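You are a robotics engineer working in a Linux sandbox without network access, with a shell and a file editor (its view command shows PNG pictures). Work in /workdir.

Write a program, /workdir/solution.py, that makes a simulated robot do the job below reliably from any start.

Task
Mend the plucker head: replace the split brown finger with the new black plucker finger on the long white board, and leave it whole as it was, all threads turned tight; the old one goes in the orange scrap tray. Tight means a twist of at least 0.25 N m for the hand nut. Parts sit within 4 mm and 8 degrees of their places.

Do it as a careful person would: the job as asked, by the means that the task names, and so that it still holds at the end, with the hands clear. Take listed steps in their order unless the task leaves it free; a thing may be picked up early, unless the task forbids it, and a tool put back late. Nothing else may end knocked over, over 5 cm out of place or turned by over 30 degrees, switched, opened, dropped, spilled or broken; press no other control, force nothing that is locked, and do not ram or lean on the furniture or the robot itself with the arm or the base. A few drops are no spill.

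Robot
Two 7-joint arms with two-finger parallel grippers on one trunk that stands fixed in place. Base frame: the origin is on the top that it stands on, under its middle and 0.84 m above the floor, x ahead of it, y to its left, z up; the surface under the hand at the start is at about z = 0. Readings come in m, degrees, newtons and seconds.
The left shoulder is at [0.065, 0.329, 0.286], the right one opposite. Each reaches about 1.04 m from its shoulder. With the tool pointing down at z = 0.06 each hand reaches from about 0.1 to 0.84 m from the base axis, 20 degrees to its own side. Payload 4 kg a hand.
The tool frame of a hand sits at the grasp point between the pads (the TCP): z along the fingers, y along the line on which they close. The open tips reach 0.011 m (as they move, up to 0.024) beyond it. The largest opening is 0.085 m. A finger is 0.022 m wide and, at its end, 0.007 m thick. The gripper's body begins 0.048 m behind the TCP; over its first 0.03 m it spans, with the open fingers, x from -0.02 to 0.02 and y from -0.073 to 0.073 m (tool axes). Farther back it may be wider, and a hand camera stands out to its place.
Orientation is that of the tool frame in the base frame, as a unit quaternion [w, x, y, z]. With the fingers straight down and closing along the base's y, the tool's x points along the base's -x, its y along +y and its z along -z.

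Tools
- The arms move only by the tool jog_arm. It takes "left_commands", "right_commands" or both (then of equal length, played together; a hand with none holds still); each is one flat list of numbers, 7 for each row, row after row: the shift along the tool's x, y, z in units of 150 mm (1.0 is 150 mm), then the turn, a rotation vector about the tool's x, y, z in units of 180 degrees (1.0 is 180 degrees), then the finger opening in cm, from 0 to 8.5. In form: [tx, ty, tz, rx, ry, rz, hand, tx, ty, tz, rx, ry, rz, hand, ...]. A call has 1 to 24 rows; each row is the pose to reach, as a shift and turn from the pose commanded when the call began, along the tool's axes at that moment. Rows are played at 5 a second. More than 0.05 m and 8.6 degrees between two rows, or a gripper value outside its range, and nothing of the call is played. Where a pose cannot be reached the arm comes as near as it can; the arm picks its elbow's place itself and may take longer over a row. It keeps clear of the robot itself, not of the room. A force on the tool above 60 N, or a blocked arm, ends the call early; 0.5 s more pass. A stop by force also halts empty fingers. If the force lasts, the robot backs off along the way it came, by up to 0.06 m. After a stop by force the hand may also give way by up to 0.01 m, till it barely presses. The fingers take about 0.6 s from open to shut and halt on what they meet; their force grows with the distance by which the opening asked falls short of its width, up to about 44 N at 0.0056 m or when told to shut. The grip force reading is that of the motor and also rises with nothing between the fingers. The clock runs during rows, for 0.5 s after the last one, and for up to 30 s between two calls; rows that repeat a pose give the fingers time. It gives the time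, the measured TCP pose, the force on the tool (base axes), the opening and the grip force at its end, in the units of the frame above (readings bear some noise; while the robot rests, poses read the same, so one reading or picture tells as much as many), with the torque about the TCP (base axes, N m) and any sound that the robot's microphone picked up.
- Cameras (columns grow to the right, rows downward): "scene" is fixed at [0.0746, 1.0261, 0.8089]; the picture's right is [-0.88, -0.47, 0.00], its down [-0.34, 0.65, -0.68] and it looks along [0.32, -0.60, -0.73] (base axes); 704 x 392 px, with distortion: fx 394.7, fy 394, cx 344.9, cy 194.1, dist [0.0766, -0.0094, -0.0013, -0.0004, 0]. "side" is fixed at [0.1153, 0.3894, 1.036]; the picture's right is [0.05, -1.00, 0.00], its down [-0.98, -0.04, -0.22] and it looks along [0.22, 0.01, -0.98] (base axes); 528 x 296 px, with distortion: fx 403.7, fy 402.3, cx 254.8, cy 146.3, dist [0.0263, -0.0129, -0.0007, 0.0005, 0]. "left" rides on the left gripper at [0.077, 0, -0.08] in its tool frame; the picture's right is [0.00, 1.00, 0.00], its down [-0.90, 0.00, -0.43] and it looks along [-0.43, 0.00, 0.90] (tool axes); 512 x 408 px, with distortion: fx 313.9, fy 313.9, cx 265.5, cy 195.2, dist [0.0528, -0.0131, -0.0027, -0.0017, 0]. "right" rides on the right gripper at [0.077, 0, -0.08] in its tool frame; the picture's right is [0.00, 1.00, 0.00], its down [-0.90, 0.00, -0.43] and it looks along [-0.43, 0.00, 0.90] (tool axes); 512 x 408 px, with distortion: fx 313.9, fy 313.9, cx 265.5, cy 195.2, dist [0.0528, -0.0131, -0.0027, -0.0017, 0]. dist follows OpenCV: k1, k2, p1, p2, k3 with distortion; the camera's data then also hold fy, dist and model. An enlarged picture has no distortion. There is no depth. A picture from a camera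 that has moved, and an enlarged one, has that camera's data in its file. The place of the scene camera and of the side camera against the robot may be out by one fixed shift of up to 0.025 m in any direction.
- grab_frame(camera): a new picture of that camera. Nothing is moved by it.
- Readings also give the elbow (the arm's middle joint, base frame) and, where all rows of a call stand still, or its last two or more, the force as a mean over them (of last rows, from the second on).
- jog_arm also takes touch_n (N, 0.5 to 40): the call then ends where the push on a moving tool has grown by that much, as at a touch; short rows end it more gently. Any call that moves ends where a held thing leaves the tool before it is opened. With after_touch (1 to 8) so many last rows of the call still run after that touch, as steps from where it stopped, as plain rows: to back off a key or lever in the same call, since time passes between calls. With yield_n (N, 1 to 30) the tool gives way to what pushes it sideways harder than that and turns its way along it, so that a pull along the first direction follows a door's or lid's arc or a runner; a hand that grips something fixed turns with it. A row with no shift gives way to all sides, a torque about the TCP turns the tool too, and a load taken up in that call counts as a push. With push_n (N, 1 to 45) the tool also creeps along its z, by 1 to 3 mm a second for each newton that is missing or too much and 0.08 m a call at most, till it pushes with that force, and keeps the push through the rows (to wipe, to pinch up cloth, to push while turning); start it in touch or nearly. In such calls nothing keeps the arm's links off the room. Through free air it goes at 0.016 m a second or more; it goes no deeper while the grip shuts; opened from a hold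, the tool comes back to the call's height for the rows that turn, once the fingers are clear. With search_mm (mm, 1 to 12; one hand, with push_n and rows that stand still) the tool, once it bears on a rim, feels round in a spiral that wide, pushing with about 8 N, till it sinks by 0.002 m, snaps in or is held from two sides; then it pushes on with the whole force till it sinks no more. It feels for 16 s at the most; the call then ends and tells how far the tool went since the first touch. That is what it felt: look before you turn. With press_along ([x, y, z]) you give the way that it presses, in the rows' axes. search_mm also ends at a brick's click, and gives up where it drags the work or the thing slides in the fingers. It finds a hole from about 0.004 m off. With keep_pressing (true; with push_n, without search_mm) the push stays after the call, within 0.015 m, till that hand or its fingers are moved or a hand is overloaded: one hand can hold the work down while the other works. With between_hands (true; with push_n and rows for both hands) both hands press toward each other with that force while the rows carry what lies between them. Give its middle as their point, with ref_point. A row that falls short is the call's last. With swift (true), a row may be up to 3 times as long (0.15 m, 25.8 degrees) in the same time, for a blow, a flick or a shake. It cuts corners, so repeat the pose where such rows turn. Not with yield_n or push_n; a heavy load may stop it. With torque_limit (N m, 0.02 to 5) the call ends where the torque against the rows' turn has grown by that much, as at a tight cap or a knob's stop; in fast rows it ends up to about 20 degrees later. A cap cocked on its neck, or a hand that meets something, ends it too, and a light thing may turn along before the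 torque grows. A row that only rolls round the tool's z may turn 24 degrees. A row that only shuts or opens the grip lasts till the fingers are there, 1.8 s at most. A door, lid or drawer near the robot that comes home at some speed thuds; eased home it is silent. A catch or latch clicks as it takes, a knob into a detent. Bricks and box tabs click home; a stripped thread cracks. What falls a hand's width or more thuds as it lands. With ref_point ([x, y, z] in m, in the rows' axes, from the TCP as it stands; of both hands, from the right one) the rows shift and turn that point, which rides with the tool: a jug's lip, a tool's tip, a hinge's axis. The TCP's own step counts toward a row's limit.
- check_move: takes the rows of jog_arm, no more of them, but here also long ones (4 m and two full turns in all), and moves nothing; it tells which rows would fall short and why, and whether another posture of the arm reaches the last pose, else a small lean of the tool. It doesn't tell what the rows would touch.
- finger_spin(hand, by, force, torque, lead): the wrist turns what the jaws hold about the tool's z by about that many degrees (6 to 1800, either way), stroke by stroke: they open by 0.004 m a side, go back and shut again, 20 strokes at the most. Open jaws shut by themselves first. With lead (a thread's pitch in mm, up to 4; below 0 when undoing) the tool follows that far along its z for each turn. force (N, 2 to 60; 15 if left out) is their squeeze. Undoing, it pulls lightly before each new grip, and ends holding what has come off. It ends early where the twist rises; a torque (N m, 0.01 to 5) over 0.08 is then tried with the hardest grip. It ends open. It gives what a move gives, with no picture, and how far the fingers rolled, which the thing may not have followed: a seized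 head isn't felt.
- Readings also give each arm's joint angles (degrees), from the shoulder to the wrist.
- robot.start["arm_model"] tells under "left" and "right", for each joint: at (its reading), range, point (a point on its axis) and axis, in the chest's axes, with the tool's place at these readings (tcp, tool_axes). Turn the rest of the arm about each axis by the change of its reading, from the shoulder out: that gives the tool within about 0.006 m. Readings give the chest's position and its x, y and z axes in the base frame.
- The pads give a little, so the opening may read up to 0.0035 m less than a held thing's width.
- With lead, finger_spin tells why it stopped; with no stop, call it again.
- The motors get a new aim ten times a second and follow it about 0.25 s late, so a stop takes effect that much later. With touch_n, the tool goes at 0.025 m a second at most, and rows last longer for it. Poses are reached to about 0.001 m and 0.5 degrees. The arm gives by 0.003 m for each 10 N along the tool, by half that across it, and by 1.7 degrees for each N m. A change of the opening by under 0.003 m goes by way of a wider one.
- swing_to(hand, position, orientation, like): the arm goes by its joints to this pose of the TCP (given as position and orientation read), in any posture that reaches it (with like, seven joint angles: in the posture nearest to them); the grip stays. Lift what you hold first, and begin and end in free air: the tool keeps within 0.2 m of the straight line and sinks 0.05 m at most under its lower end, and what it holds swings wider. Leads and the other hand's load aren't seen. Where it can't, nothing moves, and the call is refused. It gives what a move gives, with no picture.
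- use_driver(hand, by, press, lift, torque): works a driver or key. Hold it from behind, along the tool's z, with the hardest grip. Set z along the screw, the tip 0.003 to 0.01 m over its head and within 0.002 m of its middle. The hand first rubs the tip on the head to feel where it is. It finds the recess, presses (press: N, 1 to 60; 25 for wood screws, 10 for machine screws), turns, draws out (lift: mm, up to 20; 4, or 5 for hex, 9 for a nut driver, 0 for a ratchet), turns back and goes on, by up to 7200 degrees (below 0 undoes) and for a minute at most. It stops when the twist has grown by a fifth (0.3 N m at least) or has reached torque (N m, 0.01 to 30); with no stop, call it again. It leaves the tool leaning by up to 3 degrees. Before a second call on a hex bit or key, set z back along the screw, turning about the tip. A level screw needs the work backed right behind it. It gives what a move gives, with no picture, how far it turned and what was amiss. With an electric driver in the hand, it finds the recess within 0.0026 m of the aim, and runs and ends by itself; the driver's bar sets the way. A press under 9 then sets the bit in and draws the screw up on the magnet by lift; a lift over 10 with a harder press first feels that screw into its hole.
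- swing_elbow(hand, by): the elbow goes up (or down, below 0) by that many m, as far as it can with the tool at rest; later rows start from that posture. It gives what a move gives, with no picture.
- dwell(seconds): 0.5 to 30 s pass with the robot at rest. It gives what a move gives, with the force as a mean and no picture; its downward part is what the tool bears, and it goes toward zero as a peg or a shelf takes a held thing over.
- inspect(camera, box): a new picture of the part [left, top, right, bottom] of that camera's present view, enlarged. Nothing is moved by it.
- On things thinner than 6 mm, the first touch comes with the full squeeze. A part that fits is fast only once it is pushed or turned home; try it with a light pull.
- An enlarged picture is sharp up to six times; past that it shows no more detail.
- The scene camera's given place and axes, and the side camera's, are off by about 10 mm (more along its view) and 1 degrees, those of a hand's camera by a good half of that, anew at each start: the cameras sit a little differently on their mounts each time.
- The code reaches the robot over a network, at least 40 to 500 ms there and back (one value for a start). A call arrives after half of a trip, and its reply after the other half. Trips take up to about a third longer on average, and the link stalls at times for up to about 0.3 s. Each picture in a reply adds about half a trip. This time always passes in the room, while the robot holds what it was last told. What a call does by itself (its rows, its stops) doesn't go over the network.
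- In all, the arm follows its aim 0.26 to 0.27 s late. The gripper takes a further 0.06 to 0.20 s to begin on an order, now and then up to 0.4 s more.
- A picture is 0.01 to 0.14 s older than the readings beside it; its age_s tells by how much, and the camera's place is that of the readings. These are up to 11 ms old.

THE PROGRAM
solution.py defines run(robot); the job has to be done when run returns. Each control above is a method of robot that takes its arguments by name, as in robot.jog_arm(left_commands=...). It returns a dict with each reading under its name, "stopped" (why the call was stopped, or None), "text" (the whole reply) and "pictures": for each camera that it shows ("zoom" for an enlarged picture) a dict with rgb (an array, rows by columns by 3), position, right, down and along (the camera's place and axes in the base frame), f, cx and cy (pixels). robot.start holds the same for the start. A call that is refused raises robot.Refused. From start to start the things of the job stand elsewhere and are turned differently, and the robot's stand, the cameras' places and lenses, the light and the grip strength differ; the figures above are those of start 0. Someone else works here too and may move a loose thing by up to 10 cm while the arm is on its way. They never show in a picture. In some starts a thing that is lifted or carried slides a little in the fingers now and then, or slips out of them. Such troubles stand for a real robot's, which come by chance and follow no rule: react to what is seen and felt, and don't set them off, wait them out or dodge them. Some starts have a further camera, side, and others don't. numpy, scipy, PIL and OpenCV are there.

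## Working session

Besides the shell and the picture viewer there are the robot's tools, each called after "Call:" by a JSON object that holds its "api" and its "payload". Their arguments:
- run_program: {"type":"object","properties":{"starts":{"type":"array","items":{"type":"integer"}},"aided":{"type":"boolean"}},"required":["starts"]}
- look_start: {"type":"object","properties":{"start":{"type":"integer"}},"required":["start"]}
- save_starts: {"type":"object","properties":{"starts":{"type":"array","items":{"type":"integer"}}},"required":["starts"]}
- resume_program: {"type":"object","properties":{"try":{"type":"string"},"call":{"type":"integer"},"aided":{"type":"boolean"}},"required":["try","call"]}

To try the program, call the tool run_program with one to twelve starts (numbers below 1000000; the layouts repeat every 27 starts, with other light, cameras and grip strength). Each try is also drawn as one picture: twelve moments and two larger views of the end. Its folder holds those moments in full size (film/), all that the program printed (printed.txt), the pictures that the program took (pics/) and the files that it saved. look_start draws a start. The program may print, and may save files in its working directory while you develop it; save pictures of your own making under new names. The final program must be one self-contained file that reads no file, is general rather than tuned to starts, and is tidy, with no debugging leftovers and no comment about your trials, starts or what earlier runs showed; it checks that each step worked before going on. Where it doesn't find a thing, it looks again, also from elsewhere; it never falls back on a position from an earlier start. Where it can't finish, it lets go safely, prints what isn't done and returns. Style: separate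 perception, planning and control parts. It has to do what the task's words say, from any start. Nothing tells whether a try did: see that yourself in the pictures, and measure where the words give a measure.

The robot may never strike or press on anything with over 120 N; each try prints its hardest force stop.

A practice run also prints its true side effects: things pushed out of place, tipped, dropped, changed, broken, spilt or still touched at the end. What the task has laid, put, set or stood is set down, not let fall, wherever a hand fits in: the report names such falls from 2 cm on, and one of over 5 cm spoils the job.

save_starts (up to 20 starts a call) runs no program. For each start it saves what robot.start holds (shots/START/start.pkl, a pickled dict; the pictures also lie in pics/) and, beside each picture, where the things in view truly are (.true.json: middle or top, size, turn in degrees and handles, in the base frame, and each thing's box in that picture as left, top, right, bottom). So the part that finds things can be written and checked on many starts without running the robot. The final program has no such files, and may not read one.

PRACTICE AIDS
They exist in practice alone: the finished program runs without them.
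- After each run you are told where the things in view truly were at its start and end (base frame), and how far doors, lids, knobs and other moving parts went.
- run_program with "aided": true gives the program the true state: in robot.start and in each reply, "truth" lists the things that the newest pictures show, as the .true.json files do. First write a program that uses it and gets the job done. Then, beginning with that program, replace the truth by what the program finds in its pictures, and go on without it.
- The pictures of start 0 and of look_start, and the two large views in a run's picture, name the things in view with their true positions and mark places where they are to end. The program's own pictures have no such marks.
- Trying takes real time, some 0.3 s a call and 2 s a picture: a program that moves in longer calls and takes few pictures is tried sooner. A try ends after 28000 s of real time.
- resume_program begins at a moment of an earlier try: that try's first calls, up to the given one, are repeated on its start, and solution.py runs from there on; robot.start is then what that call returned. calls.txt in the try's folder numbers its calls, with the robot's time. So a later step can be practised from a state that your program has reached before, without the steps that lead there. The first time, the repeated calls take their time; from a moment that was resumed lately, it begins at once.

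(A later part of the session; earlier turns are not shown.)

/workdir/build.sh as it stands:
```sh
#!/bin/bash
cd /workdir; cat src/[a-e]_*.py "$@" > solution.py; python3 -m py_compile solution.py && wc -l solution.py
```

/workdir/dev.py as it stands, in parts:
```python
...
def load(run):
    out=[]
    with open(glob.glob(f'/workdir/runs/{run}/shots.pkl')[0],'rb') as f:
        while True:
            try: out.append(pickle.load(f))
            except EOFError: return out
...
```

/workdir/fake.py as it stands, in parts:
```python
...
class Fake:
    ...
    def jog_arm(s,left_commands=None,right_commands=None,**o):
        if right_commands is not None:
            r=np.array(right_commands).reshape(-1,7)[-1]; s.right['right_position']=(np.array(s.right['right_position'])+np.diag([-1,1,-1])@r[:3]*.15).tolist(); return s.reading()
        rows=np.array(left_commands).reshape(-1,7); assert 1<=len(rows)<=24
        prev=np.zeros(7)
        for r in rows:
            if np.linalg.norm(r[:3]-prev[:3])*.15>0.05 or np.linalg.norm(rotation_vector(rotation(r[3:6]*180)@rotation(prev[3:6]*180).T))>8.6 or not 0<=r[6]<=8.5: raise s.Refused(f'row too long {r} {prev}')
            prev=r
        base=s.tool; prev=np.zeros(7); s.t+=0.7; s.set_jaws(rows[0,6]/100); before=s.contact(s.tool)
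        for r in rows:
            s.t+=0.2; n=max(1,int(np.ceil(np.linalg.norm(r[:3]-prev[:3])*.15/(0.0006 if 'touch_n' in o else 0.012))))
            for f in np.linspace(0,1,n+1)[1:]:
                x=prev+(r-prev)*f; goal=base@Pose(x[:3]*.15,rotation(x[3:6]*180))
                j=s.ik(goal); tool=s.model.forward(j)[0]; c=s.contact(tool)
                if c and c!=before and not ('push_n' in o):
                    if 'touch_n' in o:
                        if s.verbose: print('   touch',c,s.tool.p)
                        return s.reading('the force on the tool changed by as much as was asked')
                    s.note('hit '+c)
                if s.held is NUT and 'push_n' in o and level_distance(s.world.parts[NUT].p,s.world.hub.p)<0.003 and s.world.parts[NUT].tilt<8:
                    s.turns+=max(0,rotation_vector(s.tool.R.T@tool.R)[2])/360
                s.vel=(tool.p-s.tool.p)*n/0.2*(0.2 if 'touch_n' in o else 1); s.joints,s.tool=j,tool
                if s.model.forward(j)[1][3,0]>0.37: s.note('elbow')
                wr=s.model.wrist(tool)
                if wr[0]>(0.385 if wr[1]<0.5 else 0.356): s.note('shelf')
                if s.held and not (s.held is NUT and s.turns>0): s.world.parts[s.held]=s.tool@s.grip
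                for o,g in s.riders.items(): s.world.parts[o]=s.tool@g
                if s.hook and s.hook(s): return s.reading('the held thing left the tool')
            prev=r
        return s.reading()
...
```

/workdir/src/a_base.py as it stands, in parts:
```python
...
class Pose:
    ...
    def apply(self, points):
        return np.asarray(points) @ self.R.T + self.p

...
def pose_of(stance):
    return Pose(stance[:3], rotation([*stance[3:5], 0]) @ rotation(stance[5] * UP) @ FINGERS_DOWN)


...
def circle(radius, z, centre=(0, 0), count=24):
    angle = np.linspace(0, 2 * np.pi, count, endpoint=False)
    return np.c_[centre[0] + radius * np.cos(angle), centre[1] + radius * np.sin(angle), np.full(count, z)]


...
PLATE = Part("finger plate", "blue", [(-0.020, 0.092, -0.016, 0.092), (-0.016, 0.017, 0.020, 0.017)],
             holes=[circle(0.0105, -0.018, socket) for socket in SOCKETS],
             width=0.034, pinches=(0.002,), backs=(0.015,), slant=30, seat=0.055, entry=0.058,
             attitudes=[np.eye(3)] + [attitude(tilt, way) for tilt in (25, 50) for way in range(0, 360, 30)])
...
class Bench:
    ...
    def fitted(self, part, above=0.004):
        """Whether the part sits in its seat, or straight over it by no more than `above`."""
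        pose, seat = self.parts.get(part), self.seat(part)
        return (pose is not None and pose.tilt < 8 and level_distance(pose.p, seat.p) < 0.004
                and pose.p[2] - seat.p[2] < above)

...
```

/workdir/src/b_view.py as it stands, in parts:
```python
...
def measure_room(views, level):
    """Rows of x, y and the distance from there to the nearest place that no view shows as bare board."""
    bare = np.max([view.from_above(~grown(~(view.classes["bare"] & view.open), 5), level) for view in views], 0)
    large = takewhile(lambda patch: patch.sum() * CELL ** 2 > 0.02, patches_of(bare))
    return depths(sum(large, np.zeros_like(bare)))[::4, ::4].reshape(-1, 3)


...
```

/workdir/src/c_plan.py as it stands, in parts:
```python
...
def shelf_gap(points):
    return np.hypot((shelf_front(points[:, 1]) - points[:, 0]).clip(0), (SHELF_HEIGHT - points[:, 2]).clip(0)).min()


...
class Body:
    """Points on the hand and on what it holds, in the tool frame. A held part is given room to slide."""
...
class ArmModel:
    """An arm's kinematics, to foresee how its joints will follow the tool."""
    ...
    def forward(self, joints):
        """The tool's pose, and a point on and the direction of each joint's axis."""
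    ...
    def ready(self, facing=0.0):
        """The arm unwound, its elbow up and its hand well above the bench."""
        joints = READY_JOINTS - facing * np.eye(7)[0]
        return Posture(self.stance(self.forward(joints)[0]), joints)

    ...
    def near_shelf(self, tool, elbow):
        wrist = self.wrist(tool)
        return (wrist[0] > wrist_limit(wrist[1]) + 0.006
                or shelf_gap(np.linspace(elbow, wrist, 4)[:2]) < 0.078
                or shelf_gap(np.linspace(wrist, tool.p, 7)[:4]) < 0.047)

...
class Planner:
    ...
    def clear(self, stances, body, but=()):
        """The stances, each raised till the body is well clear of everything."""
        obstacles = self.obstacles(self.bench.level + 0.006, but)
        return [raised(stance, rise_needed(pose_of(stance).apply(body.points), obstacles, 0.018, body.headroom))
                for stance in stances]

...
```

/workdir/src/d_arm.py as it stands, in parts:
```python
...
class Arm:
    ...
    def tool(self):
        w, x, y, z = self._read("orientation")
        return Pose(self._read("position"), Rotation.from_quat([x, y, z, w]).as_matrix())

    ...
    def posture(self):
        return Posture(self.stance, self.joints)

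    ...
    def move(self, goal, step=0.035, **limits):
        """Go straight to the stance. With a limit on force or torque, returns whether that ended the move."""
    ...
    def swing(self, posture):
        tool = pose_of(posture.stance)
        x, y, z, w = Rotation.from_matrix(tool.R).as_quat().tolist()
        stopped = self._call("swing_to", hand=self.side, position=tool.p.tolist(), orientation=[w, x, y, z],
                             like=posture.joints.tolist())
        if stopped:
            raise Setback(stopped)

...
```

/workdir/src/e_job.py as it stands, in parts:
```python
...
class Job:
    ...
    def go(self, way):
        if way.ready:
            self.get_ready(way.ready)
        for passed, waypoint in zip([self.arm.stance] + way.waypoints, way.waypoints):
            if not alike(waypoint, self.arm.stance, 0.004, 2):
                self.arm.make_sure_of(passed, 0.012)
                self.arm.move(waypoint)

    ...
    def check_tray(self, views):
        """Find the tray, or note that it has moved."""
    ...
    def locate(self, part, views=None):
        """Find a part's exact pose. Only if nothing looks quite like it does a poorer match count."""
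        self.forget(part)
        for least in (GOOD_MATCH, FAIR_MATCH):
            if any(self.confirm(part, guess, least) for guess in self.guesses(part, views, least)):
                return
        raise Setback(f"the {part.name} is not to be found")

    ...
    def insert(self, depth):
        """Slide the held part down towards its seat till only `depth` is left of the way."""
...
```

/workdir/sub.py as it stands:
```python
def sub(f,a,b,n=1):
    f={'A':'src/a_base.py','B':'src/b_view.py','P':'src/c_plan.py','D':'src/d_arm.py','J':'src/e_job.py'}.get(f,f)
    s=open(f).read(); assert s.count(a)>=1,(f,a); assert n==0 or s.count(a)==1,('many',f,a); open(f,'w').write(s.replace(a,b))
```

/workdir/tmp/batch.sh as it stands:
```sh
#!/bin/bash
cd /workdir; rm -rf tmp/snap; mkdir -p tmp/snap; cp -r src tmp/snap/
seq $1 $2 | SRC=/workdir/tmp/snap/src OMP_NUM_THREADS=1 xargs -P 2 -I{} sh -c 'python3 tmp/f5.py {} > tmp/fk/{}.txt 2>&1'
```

View /workdir/tmp/a.png

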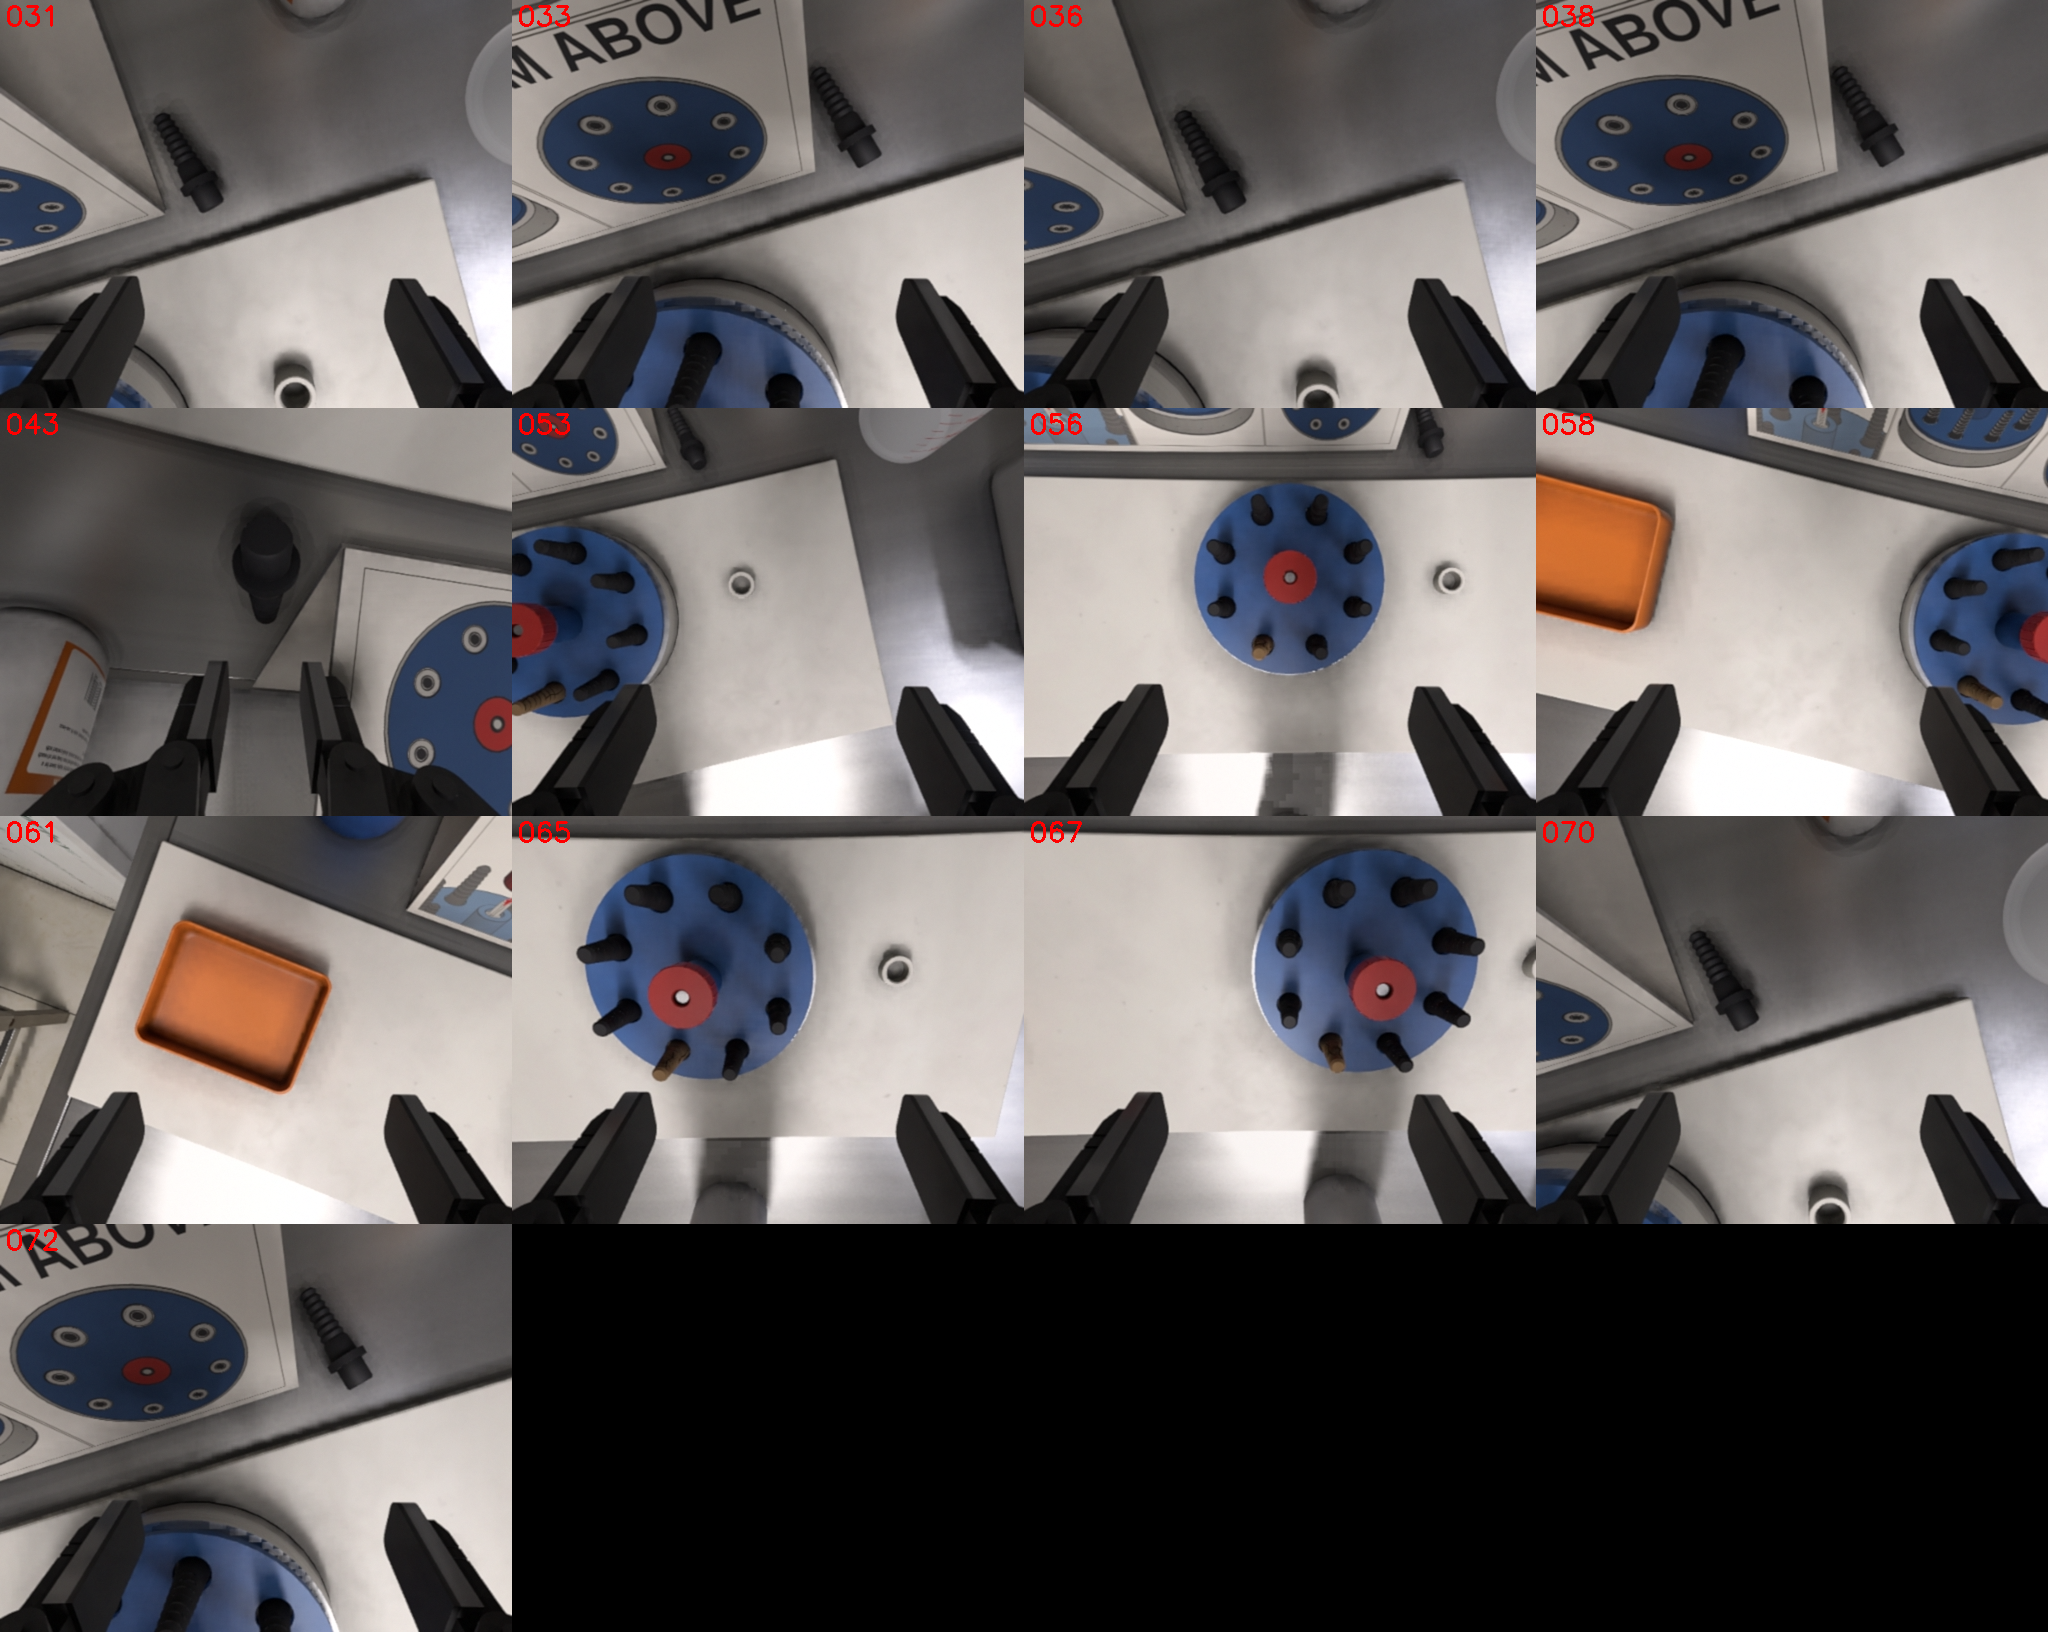

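```bash
cd /workdir; sed -i 's/for o,g in s.riders.items(): s.world.parts\[o\]=s.tool@g/for rd,g in s.riders.items(): s.world.parts[rd]=s.tool@g/' fake.py
cat > tmp/e8.py <<'EOF'
import sys; sys.path.insert(0,'/workdir')
from sub import sub
sub('A', """def hand_points(width):""", """CAMERA_BOX = np.array(list(product((0.05, 0.078, 0.106), (-0.022, 0, 0.022), (-0.07, -0.11))))


def hand_points(width):""")
sub('A', """    points.append(list(product((0.05, 0.078, 0.106), (-0.022, 0, 0.022), (-0.07, -0.11))))
    points += [circle(0.042, -0.08), circle(0.048, -0.13), circle(0.06, -0.17, (0.03, 0)), circle(0.05, -0.25)]
    return np.vstack(points)
""", """    points += [circle(0.042, -0.08), circle(0.048, -0.13), circle(0.06, -0.17, (0.03, 0)), circle(0.05, -0.25)]
    return np.vstack([*points, CAMERA_BOX])
""")
sub('P', """                or shelf_gap(np.linspace(wrist, tool.p, 7)[:4]) < 0.047)

    def can_swing(self, joints, goal):
        \"\"\"Whether the arm keeps off the shelves when all its joints turn evenly to the goal.\"\"\"
        links = map(self.forward, np.linspace(joints, goal, 15)[1:])
        return not any(self.near_shelf(tool, points[3]) for tool, points, _ in links)
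""", """                or shelf_gap(np.linspace(wrist, tool.p, 7)[:4]) < 0.047
                or shelf_gap(tool.apply(CAMERA_BOX)) < 0.012)

    def can_swing(self, joints, goal):
        \"\"\"Whether turning all joints evenly to the goal takes the hand on a flat, high arc, off the shelves.\"\"\"
        links = [self.forward(between) for between in np.linspace(joints, goal, 15)]
        arc = np.array([tool.p for tool, _, _ in links])
        chord = np.linspace(arc[0], arc[-1], len(arc))
        return (np.linalg.norm(arc - chord, axis=1).max() < 0.17
                and arc[:, 2].min() > max(chord[:, 2].min() - 0.035, 0.18)
                and not any(self.near_shelf(tool, points[3]) for tool, points, _ in links[1:]))

    def swings(self, joints, goal):
        \"\"\"Joint angles to swing through to the goal, by way of a posture in between if need be, or None.\"\"\"
        if self.can_swing(joints, goal):
            return [goal]
        for turn, tip, bend in sorted(product((0, -20, 20, -40, 40), (0, -10, 10, -20), (0, 8, -12)), key=np.linalg.norm):
            via = (joints + goal) / 2 + [turn, tip, 0, bend, 0, 0, 0]
            if (np.abs(via) < self.range[:, 1] - 3).all() and self.can_swing(joints, via) and self.can_swing(via, goal):
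                return [via, goal]
        return None
""")
EOF
python3 tmp/e8.py; cat > tmp/t2.py <<'EOF'
exec(open('dev.py').read())
import re
np.set_printoptions(precision=0)
m=ArmModel(pickle.load(open('shots/0/start.pkl','rb')),'left')
cases=[(np.array([49.6, 47.2, 110.5, 131.6, 158.1, -50.6, -47.3]),m.ready(f).joints) for f in (0,14,-25,45)]
for run in sorted(glob.glob('runs/01[789]*')):
    prev=None
    if not os.path.exists(run+'/log.txt'): continue
    for l in open(run+'/log.txt'):
        x=re.search(r'#(\d+) (\w+) .* J \[(.*?)\]',l)
        if not x: continue
        j=np.array(x[3].split(),float)
        if x[2]=='swing_to' and abs(j[3]-130)<3 and abs(j[5]-40)<3: cases.append((prev,j))
        prev=j
from collections import Counter
c=Counter(); seen=[]
for a,b in cases:
    if any(np.abs(a-p).max()<4 and np.abs(b-q).max()<4 for p,q in seen): continue
    seen.append((a,b)); t=time.time(); r=m.swings(a,b); c[r and len(r)]+=1
    if not r or len(r)>1: print(a,b,m.forward(a)[0].p*1000,r and r[0]-(a+b)/2,round(time.time()-t,2))
print(c)
EOF
python3 tmp/t2.py | tail -60
```

```text
[ 50.  47. 110. 132. 158. -51. -47.] [  0. -12.   0. 130.   0.  40.   0.] [229. 544. 219.] [-40.  10.   0. -12.   0.   0.   0.] 0.19
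[ 50.  47. 110. 132. 158. -51. -47.] [-14. -12.   0. 130.   0.  40.   0.] [229. 544. 219.] [-20.  10.   0. -12.   0.   0.   0.] 0.11
[ 50.  47. 110. 132. 158. -51. -47.] [ 25. -12.   0. 130.   0.  40.   0.] [229. 544. 219.] None 0.22
[ 50.  47. 110. 132. 158. -51. -47.] [-45. -12.   0. 130.   0.  40.   0.] [229. 544. 219.] [  0.  10.   0. -12.   0.   0.   0.] 0.04
[  61.   58.  128.  128.  -43.   96. -167.] [  1. -12.   1. 130.   1.  40.  -1.] [309. 325. 217.] [  0. -10.   0.   0.   0.   0.   0.] 0.02
[ 64.  32. 113. 126. -39.  68.  66.] [  1. -12.   1. 130.   0.  40.   0.] [350. 391. 226.] [  0. -10.   0.   0.   0.   0.   0.] 0.02
[  62.   56.  128.  126.  -42.   95. -163.] [ 35. -12.   2. 130.   0.  40.   0.] [313. 331. 230.] [  0. -10.   0.   0.   0.   0.   0.] 0.02
[ -72.   32. -102.  124.   35.   67.  131.] [ -2. -12.  -1. 130.  -1.  40.   1.] [316. 326. 219.] [  0. -10.   0.   0.   0.   0.   0.] 0.01
[ 65. -25. 120. 107.  10.  41.  34.] [  1. -12.   1. 130.   0.  40.   0.] [317. 734. 242.] [0. 0. 0. 8. 0. 0. 0.] 0.02
[ 65. -21. 122. 106.   3.  44.  39.] [  1. -12.   1. 130.   0.  40.   0.] [318. 724. 261.] [0. 0. 0. 8. 0. 0. 0.] 0.02
[ -72.   36. -104.  124.   37.   70.  157.] [ -1. -12.  -1. 130.   0.  40.   0.] [312. 333. 219.] [  0. -10.   0.   0.   0.   0.   0.] 0.02
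[ -74.   32. -102.  124.   34.   67.  137.] [ -1. -12.  -1. 130.   0.  40.   0.] [313. 332. 219.] [  0. -10.   0.   0.   0.   0.   0.] 0.02
[ -76.   28. -100.  124.   31.   65.  128.] [ -1. -12.  -1. 130.   0.  40.   0.] [311. 335. 220.] [0. 0. 0. 0. 0. 0. 0.] 0.01
[ -70.   39. -106.  124.   39.   73.  126.] [  0. -12.   0. 130.   0.  40.   1.] [311. 332. 219.] [  0. -10.   0.   0.   0.   0.   0.] 0.02
[ 90.  30. 106. 128. -52.  54.  64.] [ 28. -12.   0. 130.   0.  40.   0.] [415. 229. 220.] [  0. -10.   0.   0.   0.   0.   0.] 0.02
[ -67.   44. -110.  124.   42.   77.  127.] [  0. -12.   0. 130.   0.  40.   0.] [312. 325. 223.] [  0. -10.   0.   0.   0.   0.   0.] 0.02
[-39.  32.  34.  86. -24.  76. -33.] [ -1. -12.  -1. 130.   0.  40.   0.] [324. 708. 214.] [0. 0. 0. 8. 0. 0. 0.] 0.01
[-30.  31.  45.  90. -34.  72. -71.] [  1. -12.   0. 130.   0.  40.   0.] [359. 706. 223.] [0. 0. 0. 8. 0. 0. 0.] 0.02
[ -73.   31. -102.  124.   34.   66.  124.] [ -2. -12.  -1. 130.  -1.  40.   1.] [317. 325. 221.] [0. 0. 0. 0. 0. 0. 0.] 0.01
Counter({1: 119, 2: 18, None: 1})
```

```bash
cd /workdir; cat > tmp/e9.py <<'EOF'
import sys; sys.path.insert(0,'/workdir')
from sub import sub
sub('P', """        for turn, tip, bend in sorted(product((0, -20, 20, -40, 40), (0, -10, 10, -20), (0, 8, -12)), key=np.linalg.norm):
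            via = (joints + goal) / 2 + [turn, tip, 0, bend, 0, 0, 0]
            if (np.abs(via) < self.range[:, 1] - 3).all() and self.can_swing(joints, via) and self.can_swing(via, goal):
                return [via, goal]
        return None
""", """        detours = product((0, -20, 20, -40, 40), (0, -10, 10, -20), [0], (0, 8, -12), [0], [0], [0])
        for via in (joints + goal) / 2 + sorted(detours, key=np.linalg.norm):
            if (np.abs(via) < self.range[:, 1]).all() and self.can_swing(joints, via) and self.can_swing(via, goal):
                return [via, goal]
        return None
""")
sub('P', """    stance: np.ndarray
    joints: np.ndarray

""", """    stance: np.ndarray
    joints: np.ndarray

    @property
    def cramped(self):
        \"\"\"Whether the wrist is so straight or so twisted that it may flip over as the tool moves on.\"\"\"
        return self.joints[5] < 10 or abs(self.joints[4]) > 100

""")
sub('P', """        If there is none from this posture, the way begins with a swing into a ready one.
""", """        If this posture is cramped or there is no way from it, the way begins with a swing into a ready one.
""")
sub('P', """product((False, True), stances):""", """product([True] if posture.cramped else [False, True], stances):""")
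sub('D', """    def swing(self, posture):
        tool = pose_of(posture.stance)
""", """    def swing(self, joints):
        tool = self.model.forward(joints)[0]
""")
sub('D', "like=posture.joints.tolist())", "like=joints.tolist())")
sub('J', """    def travel(self, stances):
        \"\"\"Go through free air to the first of the stances that can be reached, or clear above it.\"\"\"
        arm = self.arm
        way = self.planner.way(arm.posture, stances, Body(max(arm.width, arm.opening), arm.load, self.grip))
        if way:
            self.go(way)
        return way is not None
""", """    @property
    def body(self):
        return Body(max(self.arm.width, self.arm.opening), self.arm.load, self.grip)

    def travel(self, stances):
        \"\"\"Go through free air to the first of the stances that can be reached, or clear above it.\"\"\"
        way = self.planner.way(self.arm.posture, stances, self.body)
        if way:
            self.go(way)
        return way is not None

    def rise(self):
        \"\"\"Go straight up till the hand and what it holds are clear of everything.\"\"\"
        self.arm.move(*self.planner.clear([self.arm.stance], self.body))
""")
sub('J', "self.travel([self.arm.stance])", "self.rise()", 0)
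sub('J', """        if not arm.model.can_swing(arm.joints, posture.joints):
            arm.move(posture.stance)
        if np.abs(arm.joints - posture.joints).max() > 5:
            try:
                arm.swing(posture)
            except Refusal:
                arm.move(posture.stance)
""", """        if not arm.model.swings(arm.joints, posture.joints):
            arm.move(posture.stance)
        if np.abs(arm.joints - posture.joints).max() > 5:
            try:
                for joints in arm.model.swings(arm.joints, posture.joints) or ():
                    arm.swing(joints)
            except Refusal:
                arm.move(posture.stance)
""")
EOF
python3 tmp/e9.py; grep -n "rise()" src/e_job.py; python3 tmp/t2.py | tail -3; grep -v 'LOOK\|jog_arm\|swing_to' runs/fake_10/log.txt | cut -c1-260 | sed -n '/slipped/,$p' | tail -42 | head -30
```

```text
256:        self.rise()
276:        self.rise()
319:        self.rise()
[-30.  31.  45.  90. -34.  72. -71.] [  1. -12.   0. 130.   0.  40.   0.] [359. 706. 223.] [0. 0. 0. 8. 0. 0. 0.] 0.01
[ -73.   31. -102.  124.   34.   66.  124.] [ -2. -12.  -1. 130.  -1.  40.   1.] [317. 325. 221.] [0. 0. 0. 0. 0. 0. 0.] 0.01
Counter({1: 119, 2: 18, None: 1})
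 > take_stock
  > look_over_bench
   > get_ready
  = find_tray [v35, v36, v37 ..4] 0.0142 -> tray [340.  768.8] 61 (0.0s)
 > locate finger plate
  = find_part finger plate [v39, v40] <[339.  497.2  51.3] t11.2>88 s157> 0.6200 -> [<[339.  497.2  51.4] t11.3>88 s157>] (0.4s)
    TRUE [] match [np.float64(0.99)]
 > move_part finger plate aside
  = grasping  finger plate [] 60 -> None (0.5s)
  = grasping  finger plate [] 180 -> None (0.6s)
  = grasping  finger plate [] 180 -> None (0.7s)
  SETBACK there is no way to take hold of the finger plate
 > recover
  > get_ready
 > take_stock
  > look_over_bench
   > get_ready
  = find_tray [v41, v42, v43 ..4] 0.0142 -> tray [340.  768.8] 61 (0.1s)
 > locate finger plate
  = find_part finger plate [v45, v46] <[339.  497.2  51.4] t11.3>88 s157> 0.6200 -> [<[338.9 497.1  51.4] t11.2>88 s157>] (0.5s)
    TRUE [] match [np.float64(0.99)]
 > move_part finger plate aside
  = grasping  finger plate [] 60 -> None (0.7s)
  = grasping  finger plate [] 180 -> None (0.7s)
  = grasping  finger plate [] 180 -> None (0.8s)
  SETBACK there is no way to take hold of the finger plate
 > recover
  > get_ready
 > take_stock
  > look_over_bench
```

```bash
cd /workdir; cat > tmp/e10.py <<'EOF'
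import sys; sys.path.insert(0,'/workdir')
from sub import sub
sub('A', """    def overhang(self, points):""", """    def note_room(self, room):
        \"\"\"Take in a new measure of the room. Round a loose plate, which hides the board, the old one stands.\"\"\"
        if not self.fitted(PLATE):
            hidden = np.linalg.norm(room[:, :2] - self.parts[PLATE].p[:2], axis=1) < 2 * PLATE.radius
            room[hidden] = self.room[hidden]
        self.room = room

    def overhang(self, points):""")
sub('J', """        bench.room = measure_room(views, bench.level)
        self.check_tray(views)
""", """        self.check_tray(views)
""")
sub('J', """            self.locate(PLATE, views)
        if not first""", """            self.locate(PLATE, views)
        bench.note_room(measure_room(views, bench.level))
        if not first""")
EOF
python3 tmp/e10.py; sed -n '/def take_stock/,/# ---- Handling/p' src/e_job.py; rm -rf tmp/snap; mkdir -p tmp/snap; cp -r src tmp/snap/; echo 10 11 18 13 16 19 22 25 26 30 35 | tr ' ' '\n' | SRC=/workdir/tmp/snap/src OMP_NUM_THREADS=1 timeout 570 xargs -P 2 -I{} sh -c 'python3 tmp/f5.py {} > tmp/fk/{}.txt 2>&1'; for s in 10 11 18 13 16 19 22 25 26 30 35; do tail -1 tmp/fk/$s.txt | cut -c1-200; done
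```

```text
    def take_stock(self):
        """Bring all that is known up to date."""
        bench = self.bench
        first = bench.hub is None
        views = self.find_head() if first else self.look_over_bench()
        self.check_tray(views)
        for part in list(bench.parts):
            if not bench.lies_on(part, HUB) and not self.shows(views, part):
                self.forget(part)
        if PLATE not in bench.parts:
            self.locate(PLATE, views)
        bench.note_room(measure_room(views, bench.level))
        if not first and not bench.plate_astray:
            self.check_head()
        for part in (PLATE, NUT, NEW, OLD):
            if part not in bench.parts and (part is PLATE or not bench.plate_astray):
                self.locate(part, views)

    # ---- Handling
RESULT 10 25 {'ok': True, 't': 1165, 'calls': 410, 'pics': 182, 'warn': []} 90
RESULT 11 3 {'ok': True, 't': 897, 'calls': 279, 'pics': 127, 'warn': []} 49
RESULT 18 11 {'ok': True, 't': 910, 'calls': 284, 'pics': 133, 'warn': []} 54
RESULT 13 11 {'ok': True, 't': 1137, 'calls': 401, 'pics': 183, 'warn': []} 102
RESULT 16 19 {'ok': False, 't': 422, 'calls': 123, 'pics': 63, 'warn': []} 61
RESULT 19 19 {'ok': False, 't': 1101, 'calls': 398, 'pics': 268, 'warn': []} 103
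RESULT 22 25 {'ok': False, 't': 644, 'calls': 248, 'pics': 115, 'warn': []} 53
RESULT 25 17 {'ok': True, 't': 892, 'calls': 275, 'pics': 126, 'warn': []} 54
RESULT 26 26 {'ok': True, 't': 965, 'calls': 305, 'pics': 141, 'warn': []} 64
RESULT 30 1 {'ok': True, 't': 1035, 'calls': 347, 'pics': 159, 'warn': []} 86
RESULT 35 1 {'ok': True, 't': 1198, 'calls': 427, 'pics': 193, 'warn': []} 100
```

```bash
cd /workdir; for s in 16 19 22; do echo "=== $s"; grep -v 'settles' tmp/fk/$s.txt | cut -c1-170 | uniq -c | tail -22; done
```

```text
=== 16
      1 Putting the hand nut aside.
      1    (at [364.  317.3 155.8] )
      1    -- dropped hand nut [364.  289.6  64.6] 168
      1 Setback: the hand nut slipped out of the jaws.
      1 Putting the hand nut aside.
      1    (at [327.2 494.2 162.4] )
      1    -- dropped finger plate [320.1 518.1  34. ] 0
      1 Setback: the finger plate slipped out of the jaws.
      1 Putting the hand nut aside.
      1 Setback: there is no way to take hold of the hand nut.
      1 Putting the hand nut aside.
      1    (at [307.5 365.3 195.4] )
      1    -- dropped hand nut [287.6 331.9  63.5] 90
      1 Setback: the hand nut slipped out of the jaws.
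      1 Putting the hand nut aside.
      1 Setback: there is no way to take hold of the hand nut.
      1 Putting the hand nut aside.
      1 Setback: there is no way to take hold of the hand nut.
      1 Not done: the split finger is not in the tray; the new finger is not fitted; the plate is not on; the nut is not tight.
      1 RESULT 16 19 {'ok': False, 't': 422, 'calls': 123, 'pics': 63, 'warn': []} 61
=== 19
      1 Putting the hand nut aside.
      1 Putting the finger plate aside.
      1    (at [367.1 340.9 162.4] )
      1    -- dropped finger plate [364.4 356.6 124.6] 7
      1 Setback: the finger plate slipped out of the jaws.
      1 Putting the finger plate aside.
      1    (at [343.1 435.7 272.5] )
      1    -- dropped finger plate [330.9 465.4  81.9] 34
      1 Setback: the finger plate slipped out of the jaws.
      1 Putting the finger plate aside.
      6 Setback: the new finger is not to be found.
      1 Not done: the split finger is not in the tray; the new finger is not fitted; the plate is not on; the nut is not tight.
      1 RESULT 19 19 {'ok': False, 't': 1101, 'calls': 398, 'pics': 268, 'warn': []} 103
=== 22
      1    (at [364.  317.3 155.3] )
      1    -- dropped hand nut [357.3 292.4  70.7] 146
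      1 Setback: the hand nut slipped out of the jaws.
      2 Putting the hand nut aside.
      1    (at [288.2 335.1 156. ] )
      1    -- dropped hand nut [248.6 311.7  31.5] 33
      1 Setback: the hand nut slipped out of the jaws.
      1 Putting the split finger in its place.
      1 Putting the new finger in its place.
      1 Setback: the new finger is stuck.
      1 Putting the new finger in its place.
      1 Setback: the new finger is stuck.
      1 Putting the new finger in its place.
      1 Setback: the new finger is stuck.
      1 Putting the new finger in its place.
      1 Setback: the new finger is stuck.
      1 Putting the new finger in its place.
      1 Setback: the new finger is stuck.
      1 Putting the new finger in its place.
      1 Setback: the new finger is stuck.
      1 Not done: the new finger is not fitted; the plate is not on; the nut is not tight.
      1 RESULT 22 25 {'ok': False, 't': 644, 'calls': 248, 'pics': 115, 'warn': []} 53
```

```bash
cd /workdir; ./build.sh suffix.py; rm -rf old/src_028; cp -r src old/src_028; grep -v 'LOOK\|jog_arm\|swing_to' runs/fake_19/log.txt | cut -c1-200 | awk '/slipped/{n++} n>=2' | sed -n 1,50p; nohup tmp/batch.sh 41 80 > /dev/null 2>&1 &
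```

```text
1715 solution.py
   SETBACK the finger plate slipped out of the jaws
  SETBACK the finger plate slipped out of the jaws
 > recover
  > get_ready
 > take_stock
  > look_over_bench
   > get_ready
  = find_tray [v24, v25, v26 ..4] 0.0142 -> tray [340. 770.] 62 (0.0s)
  > locate finger plate [v24, v25, v26 ..4]
   = find_part finger plate [v28, v29] <[370.1 330.   69.2] t0.0>0 s157> 0.6200 -> [<[364.6 356.5 124.4] t7.2>87 s23>] (4.9s)
     TRUE [] match [np.float64(0.99)]
 > move_part finger plate aside
  = grasping  finger plate [<[310.  560.   34.2] t0.0>0 s157>, <[290.  520.   34.2] t0.0>0 s157>, <[270.  570.   34.2] t0.0>0 s157> ..4] 60 -> [364.7 358.7 141.3  -7.2   0.4   8.2] (0.3s)
  > grasp finger plate [364.7 358.7 141.3  -7.2   0.4   8.2]
  > lift 0.0580
   = check_grip finger plate <[-0.  0. 17.] t180.0>-156 s-150> v31 -> <[ 0.1  0.1 17.1] t180.0>-156 s-150> (0.2s)
     TRUE [] was <[364.6 356.6 182.4] t7.2>87 s158> now <[364.7 356.5 182.3] t7.2>87 s158>
  > set_down [<[310.  560.   34.2] t0.0>0 s157>, <[290.  520.   34.2] t0.0>0 s157>, <[270.  570.   34.2] t0.0>0 s157> ..4]
   > bring [<[310.  560.   34.2] t0.0>0 s157>, <[290.  520.   34.2] t0.0>0 s157>, <[270.  570.   34.2] t0.0>0 s157> ..4]
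    SETBACK the finger plate slipped out of the jaws
   SETBACK the finger plate slipped out of the jaws
  SETBACK the finger plate slipped out of the jaws
 > recover
  > get_ready
 > take_stock
  > look_over_bench
   > get_ready
  = find_tray [v32, v33, v34 ..4] 0.0142 -> tray [340. 770.] 62 (0.0s)
  > locate finger plate [v32, v33, v34 ..4]
   = find_part finger plate [v36, v37] <[364.6 356.5 124.4] t7.2>87 s158> 0.6200 -> [] (4.2s)
     TRUE [] match []
   = find_part finger plate [v32, v33, v34 ..4] -> [] (10.9s)
     TRUE [] match []
   > get_ready
   = find_part finger plate [v38, v39, v40 ..5] -> [<[330.9 465.3  81.8] t33.7>123 s-121>, <[622.6 299.7  18.3] t0.0>0 s-127>] (11.1s)
     TRUE [] match [np.float64(0.96), np.float64(0.66)]
   = find_part finger plate [v43, v44] <[330.9 465.3  81.8] t33.7>123 s-121> 0.6200 -> [<[331.2 465.5  81.6] t33.7>122 s-121>] (0.6s)
     TRUE [] match [np.float64(0.98)]
 > locate finger plate
  = find_part finger plate [v45, v46] <[331.2 465.5  81.6] t33.7>122 s158> 0.6200 -> [<[330.7 465.2  81.9] t33.7>124 s158>] (0.7s)
    TRUE [] match [np.float64(0.98)]
 > move_part finger plate aside
  = grasping  finger plate [<[310.  560.   34.2] t0.0>0 s157>, <[290.  520.   34.2] t0.0>0 s157>, <[270.  570.   34.2] t0.0>0 s157> ..4] 60 -> [325.4 473.   96.  -28.  -18.8 123.2] (0.3s)
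  > grasp finger plate [325.4 473.   96.  -28.  -18.8 123.2]
  > lift 0.0080
   = check_grip finger plate <[-0.  0. 17.] t180.0>-39 s-30> v48 -> <[ 0.  -0.4 17.1] t180.0>-39 s-30> (0.2s)
     TRUE [] was <[330.8 465.3 127.7] t33.7>124 s158> now <[330.5 465.  127.5] t33.7>124 s158>
  > set_down [<[310.  560.   34.2] t0.0>0 s157>, <[290.  520.   34.2] t0.0>0 s157>, <[270.  570.   34.2] t0.0>0 s157> ..4]
   > bring [<[310.  560.   34.2] t0.0>0 s157>, <[290.  520.   34.2] t0.0>0 s157>, <[270.  570.   34.2] t0.0>0 s157> ..4]
    = check_grip finger plate <[ 0.  -0.4 17.1] t180.0>-39 s-30> v49 -> <[ 0.  -0.3 17.2] t180.0>-39 s-30> (0.2s)
```

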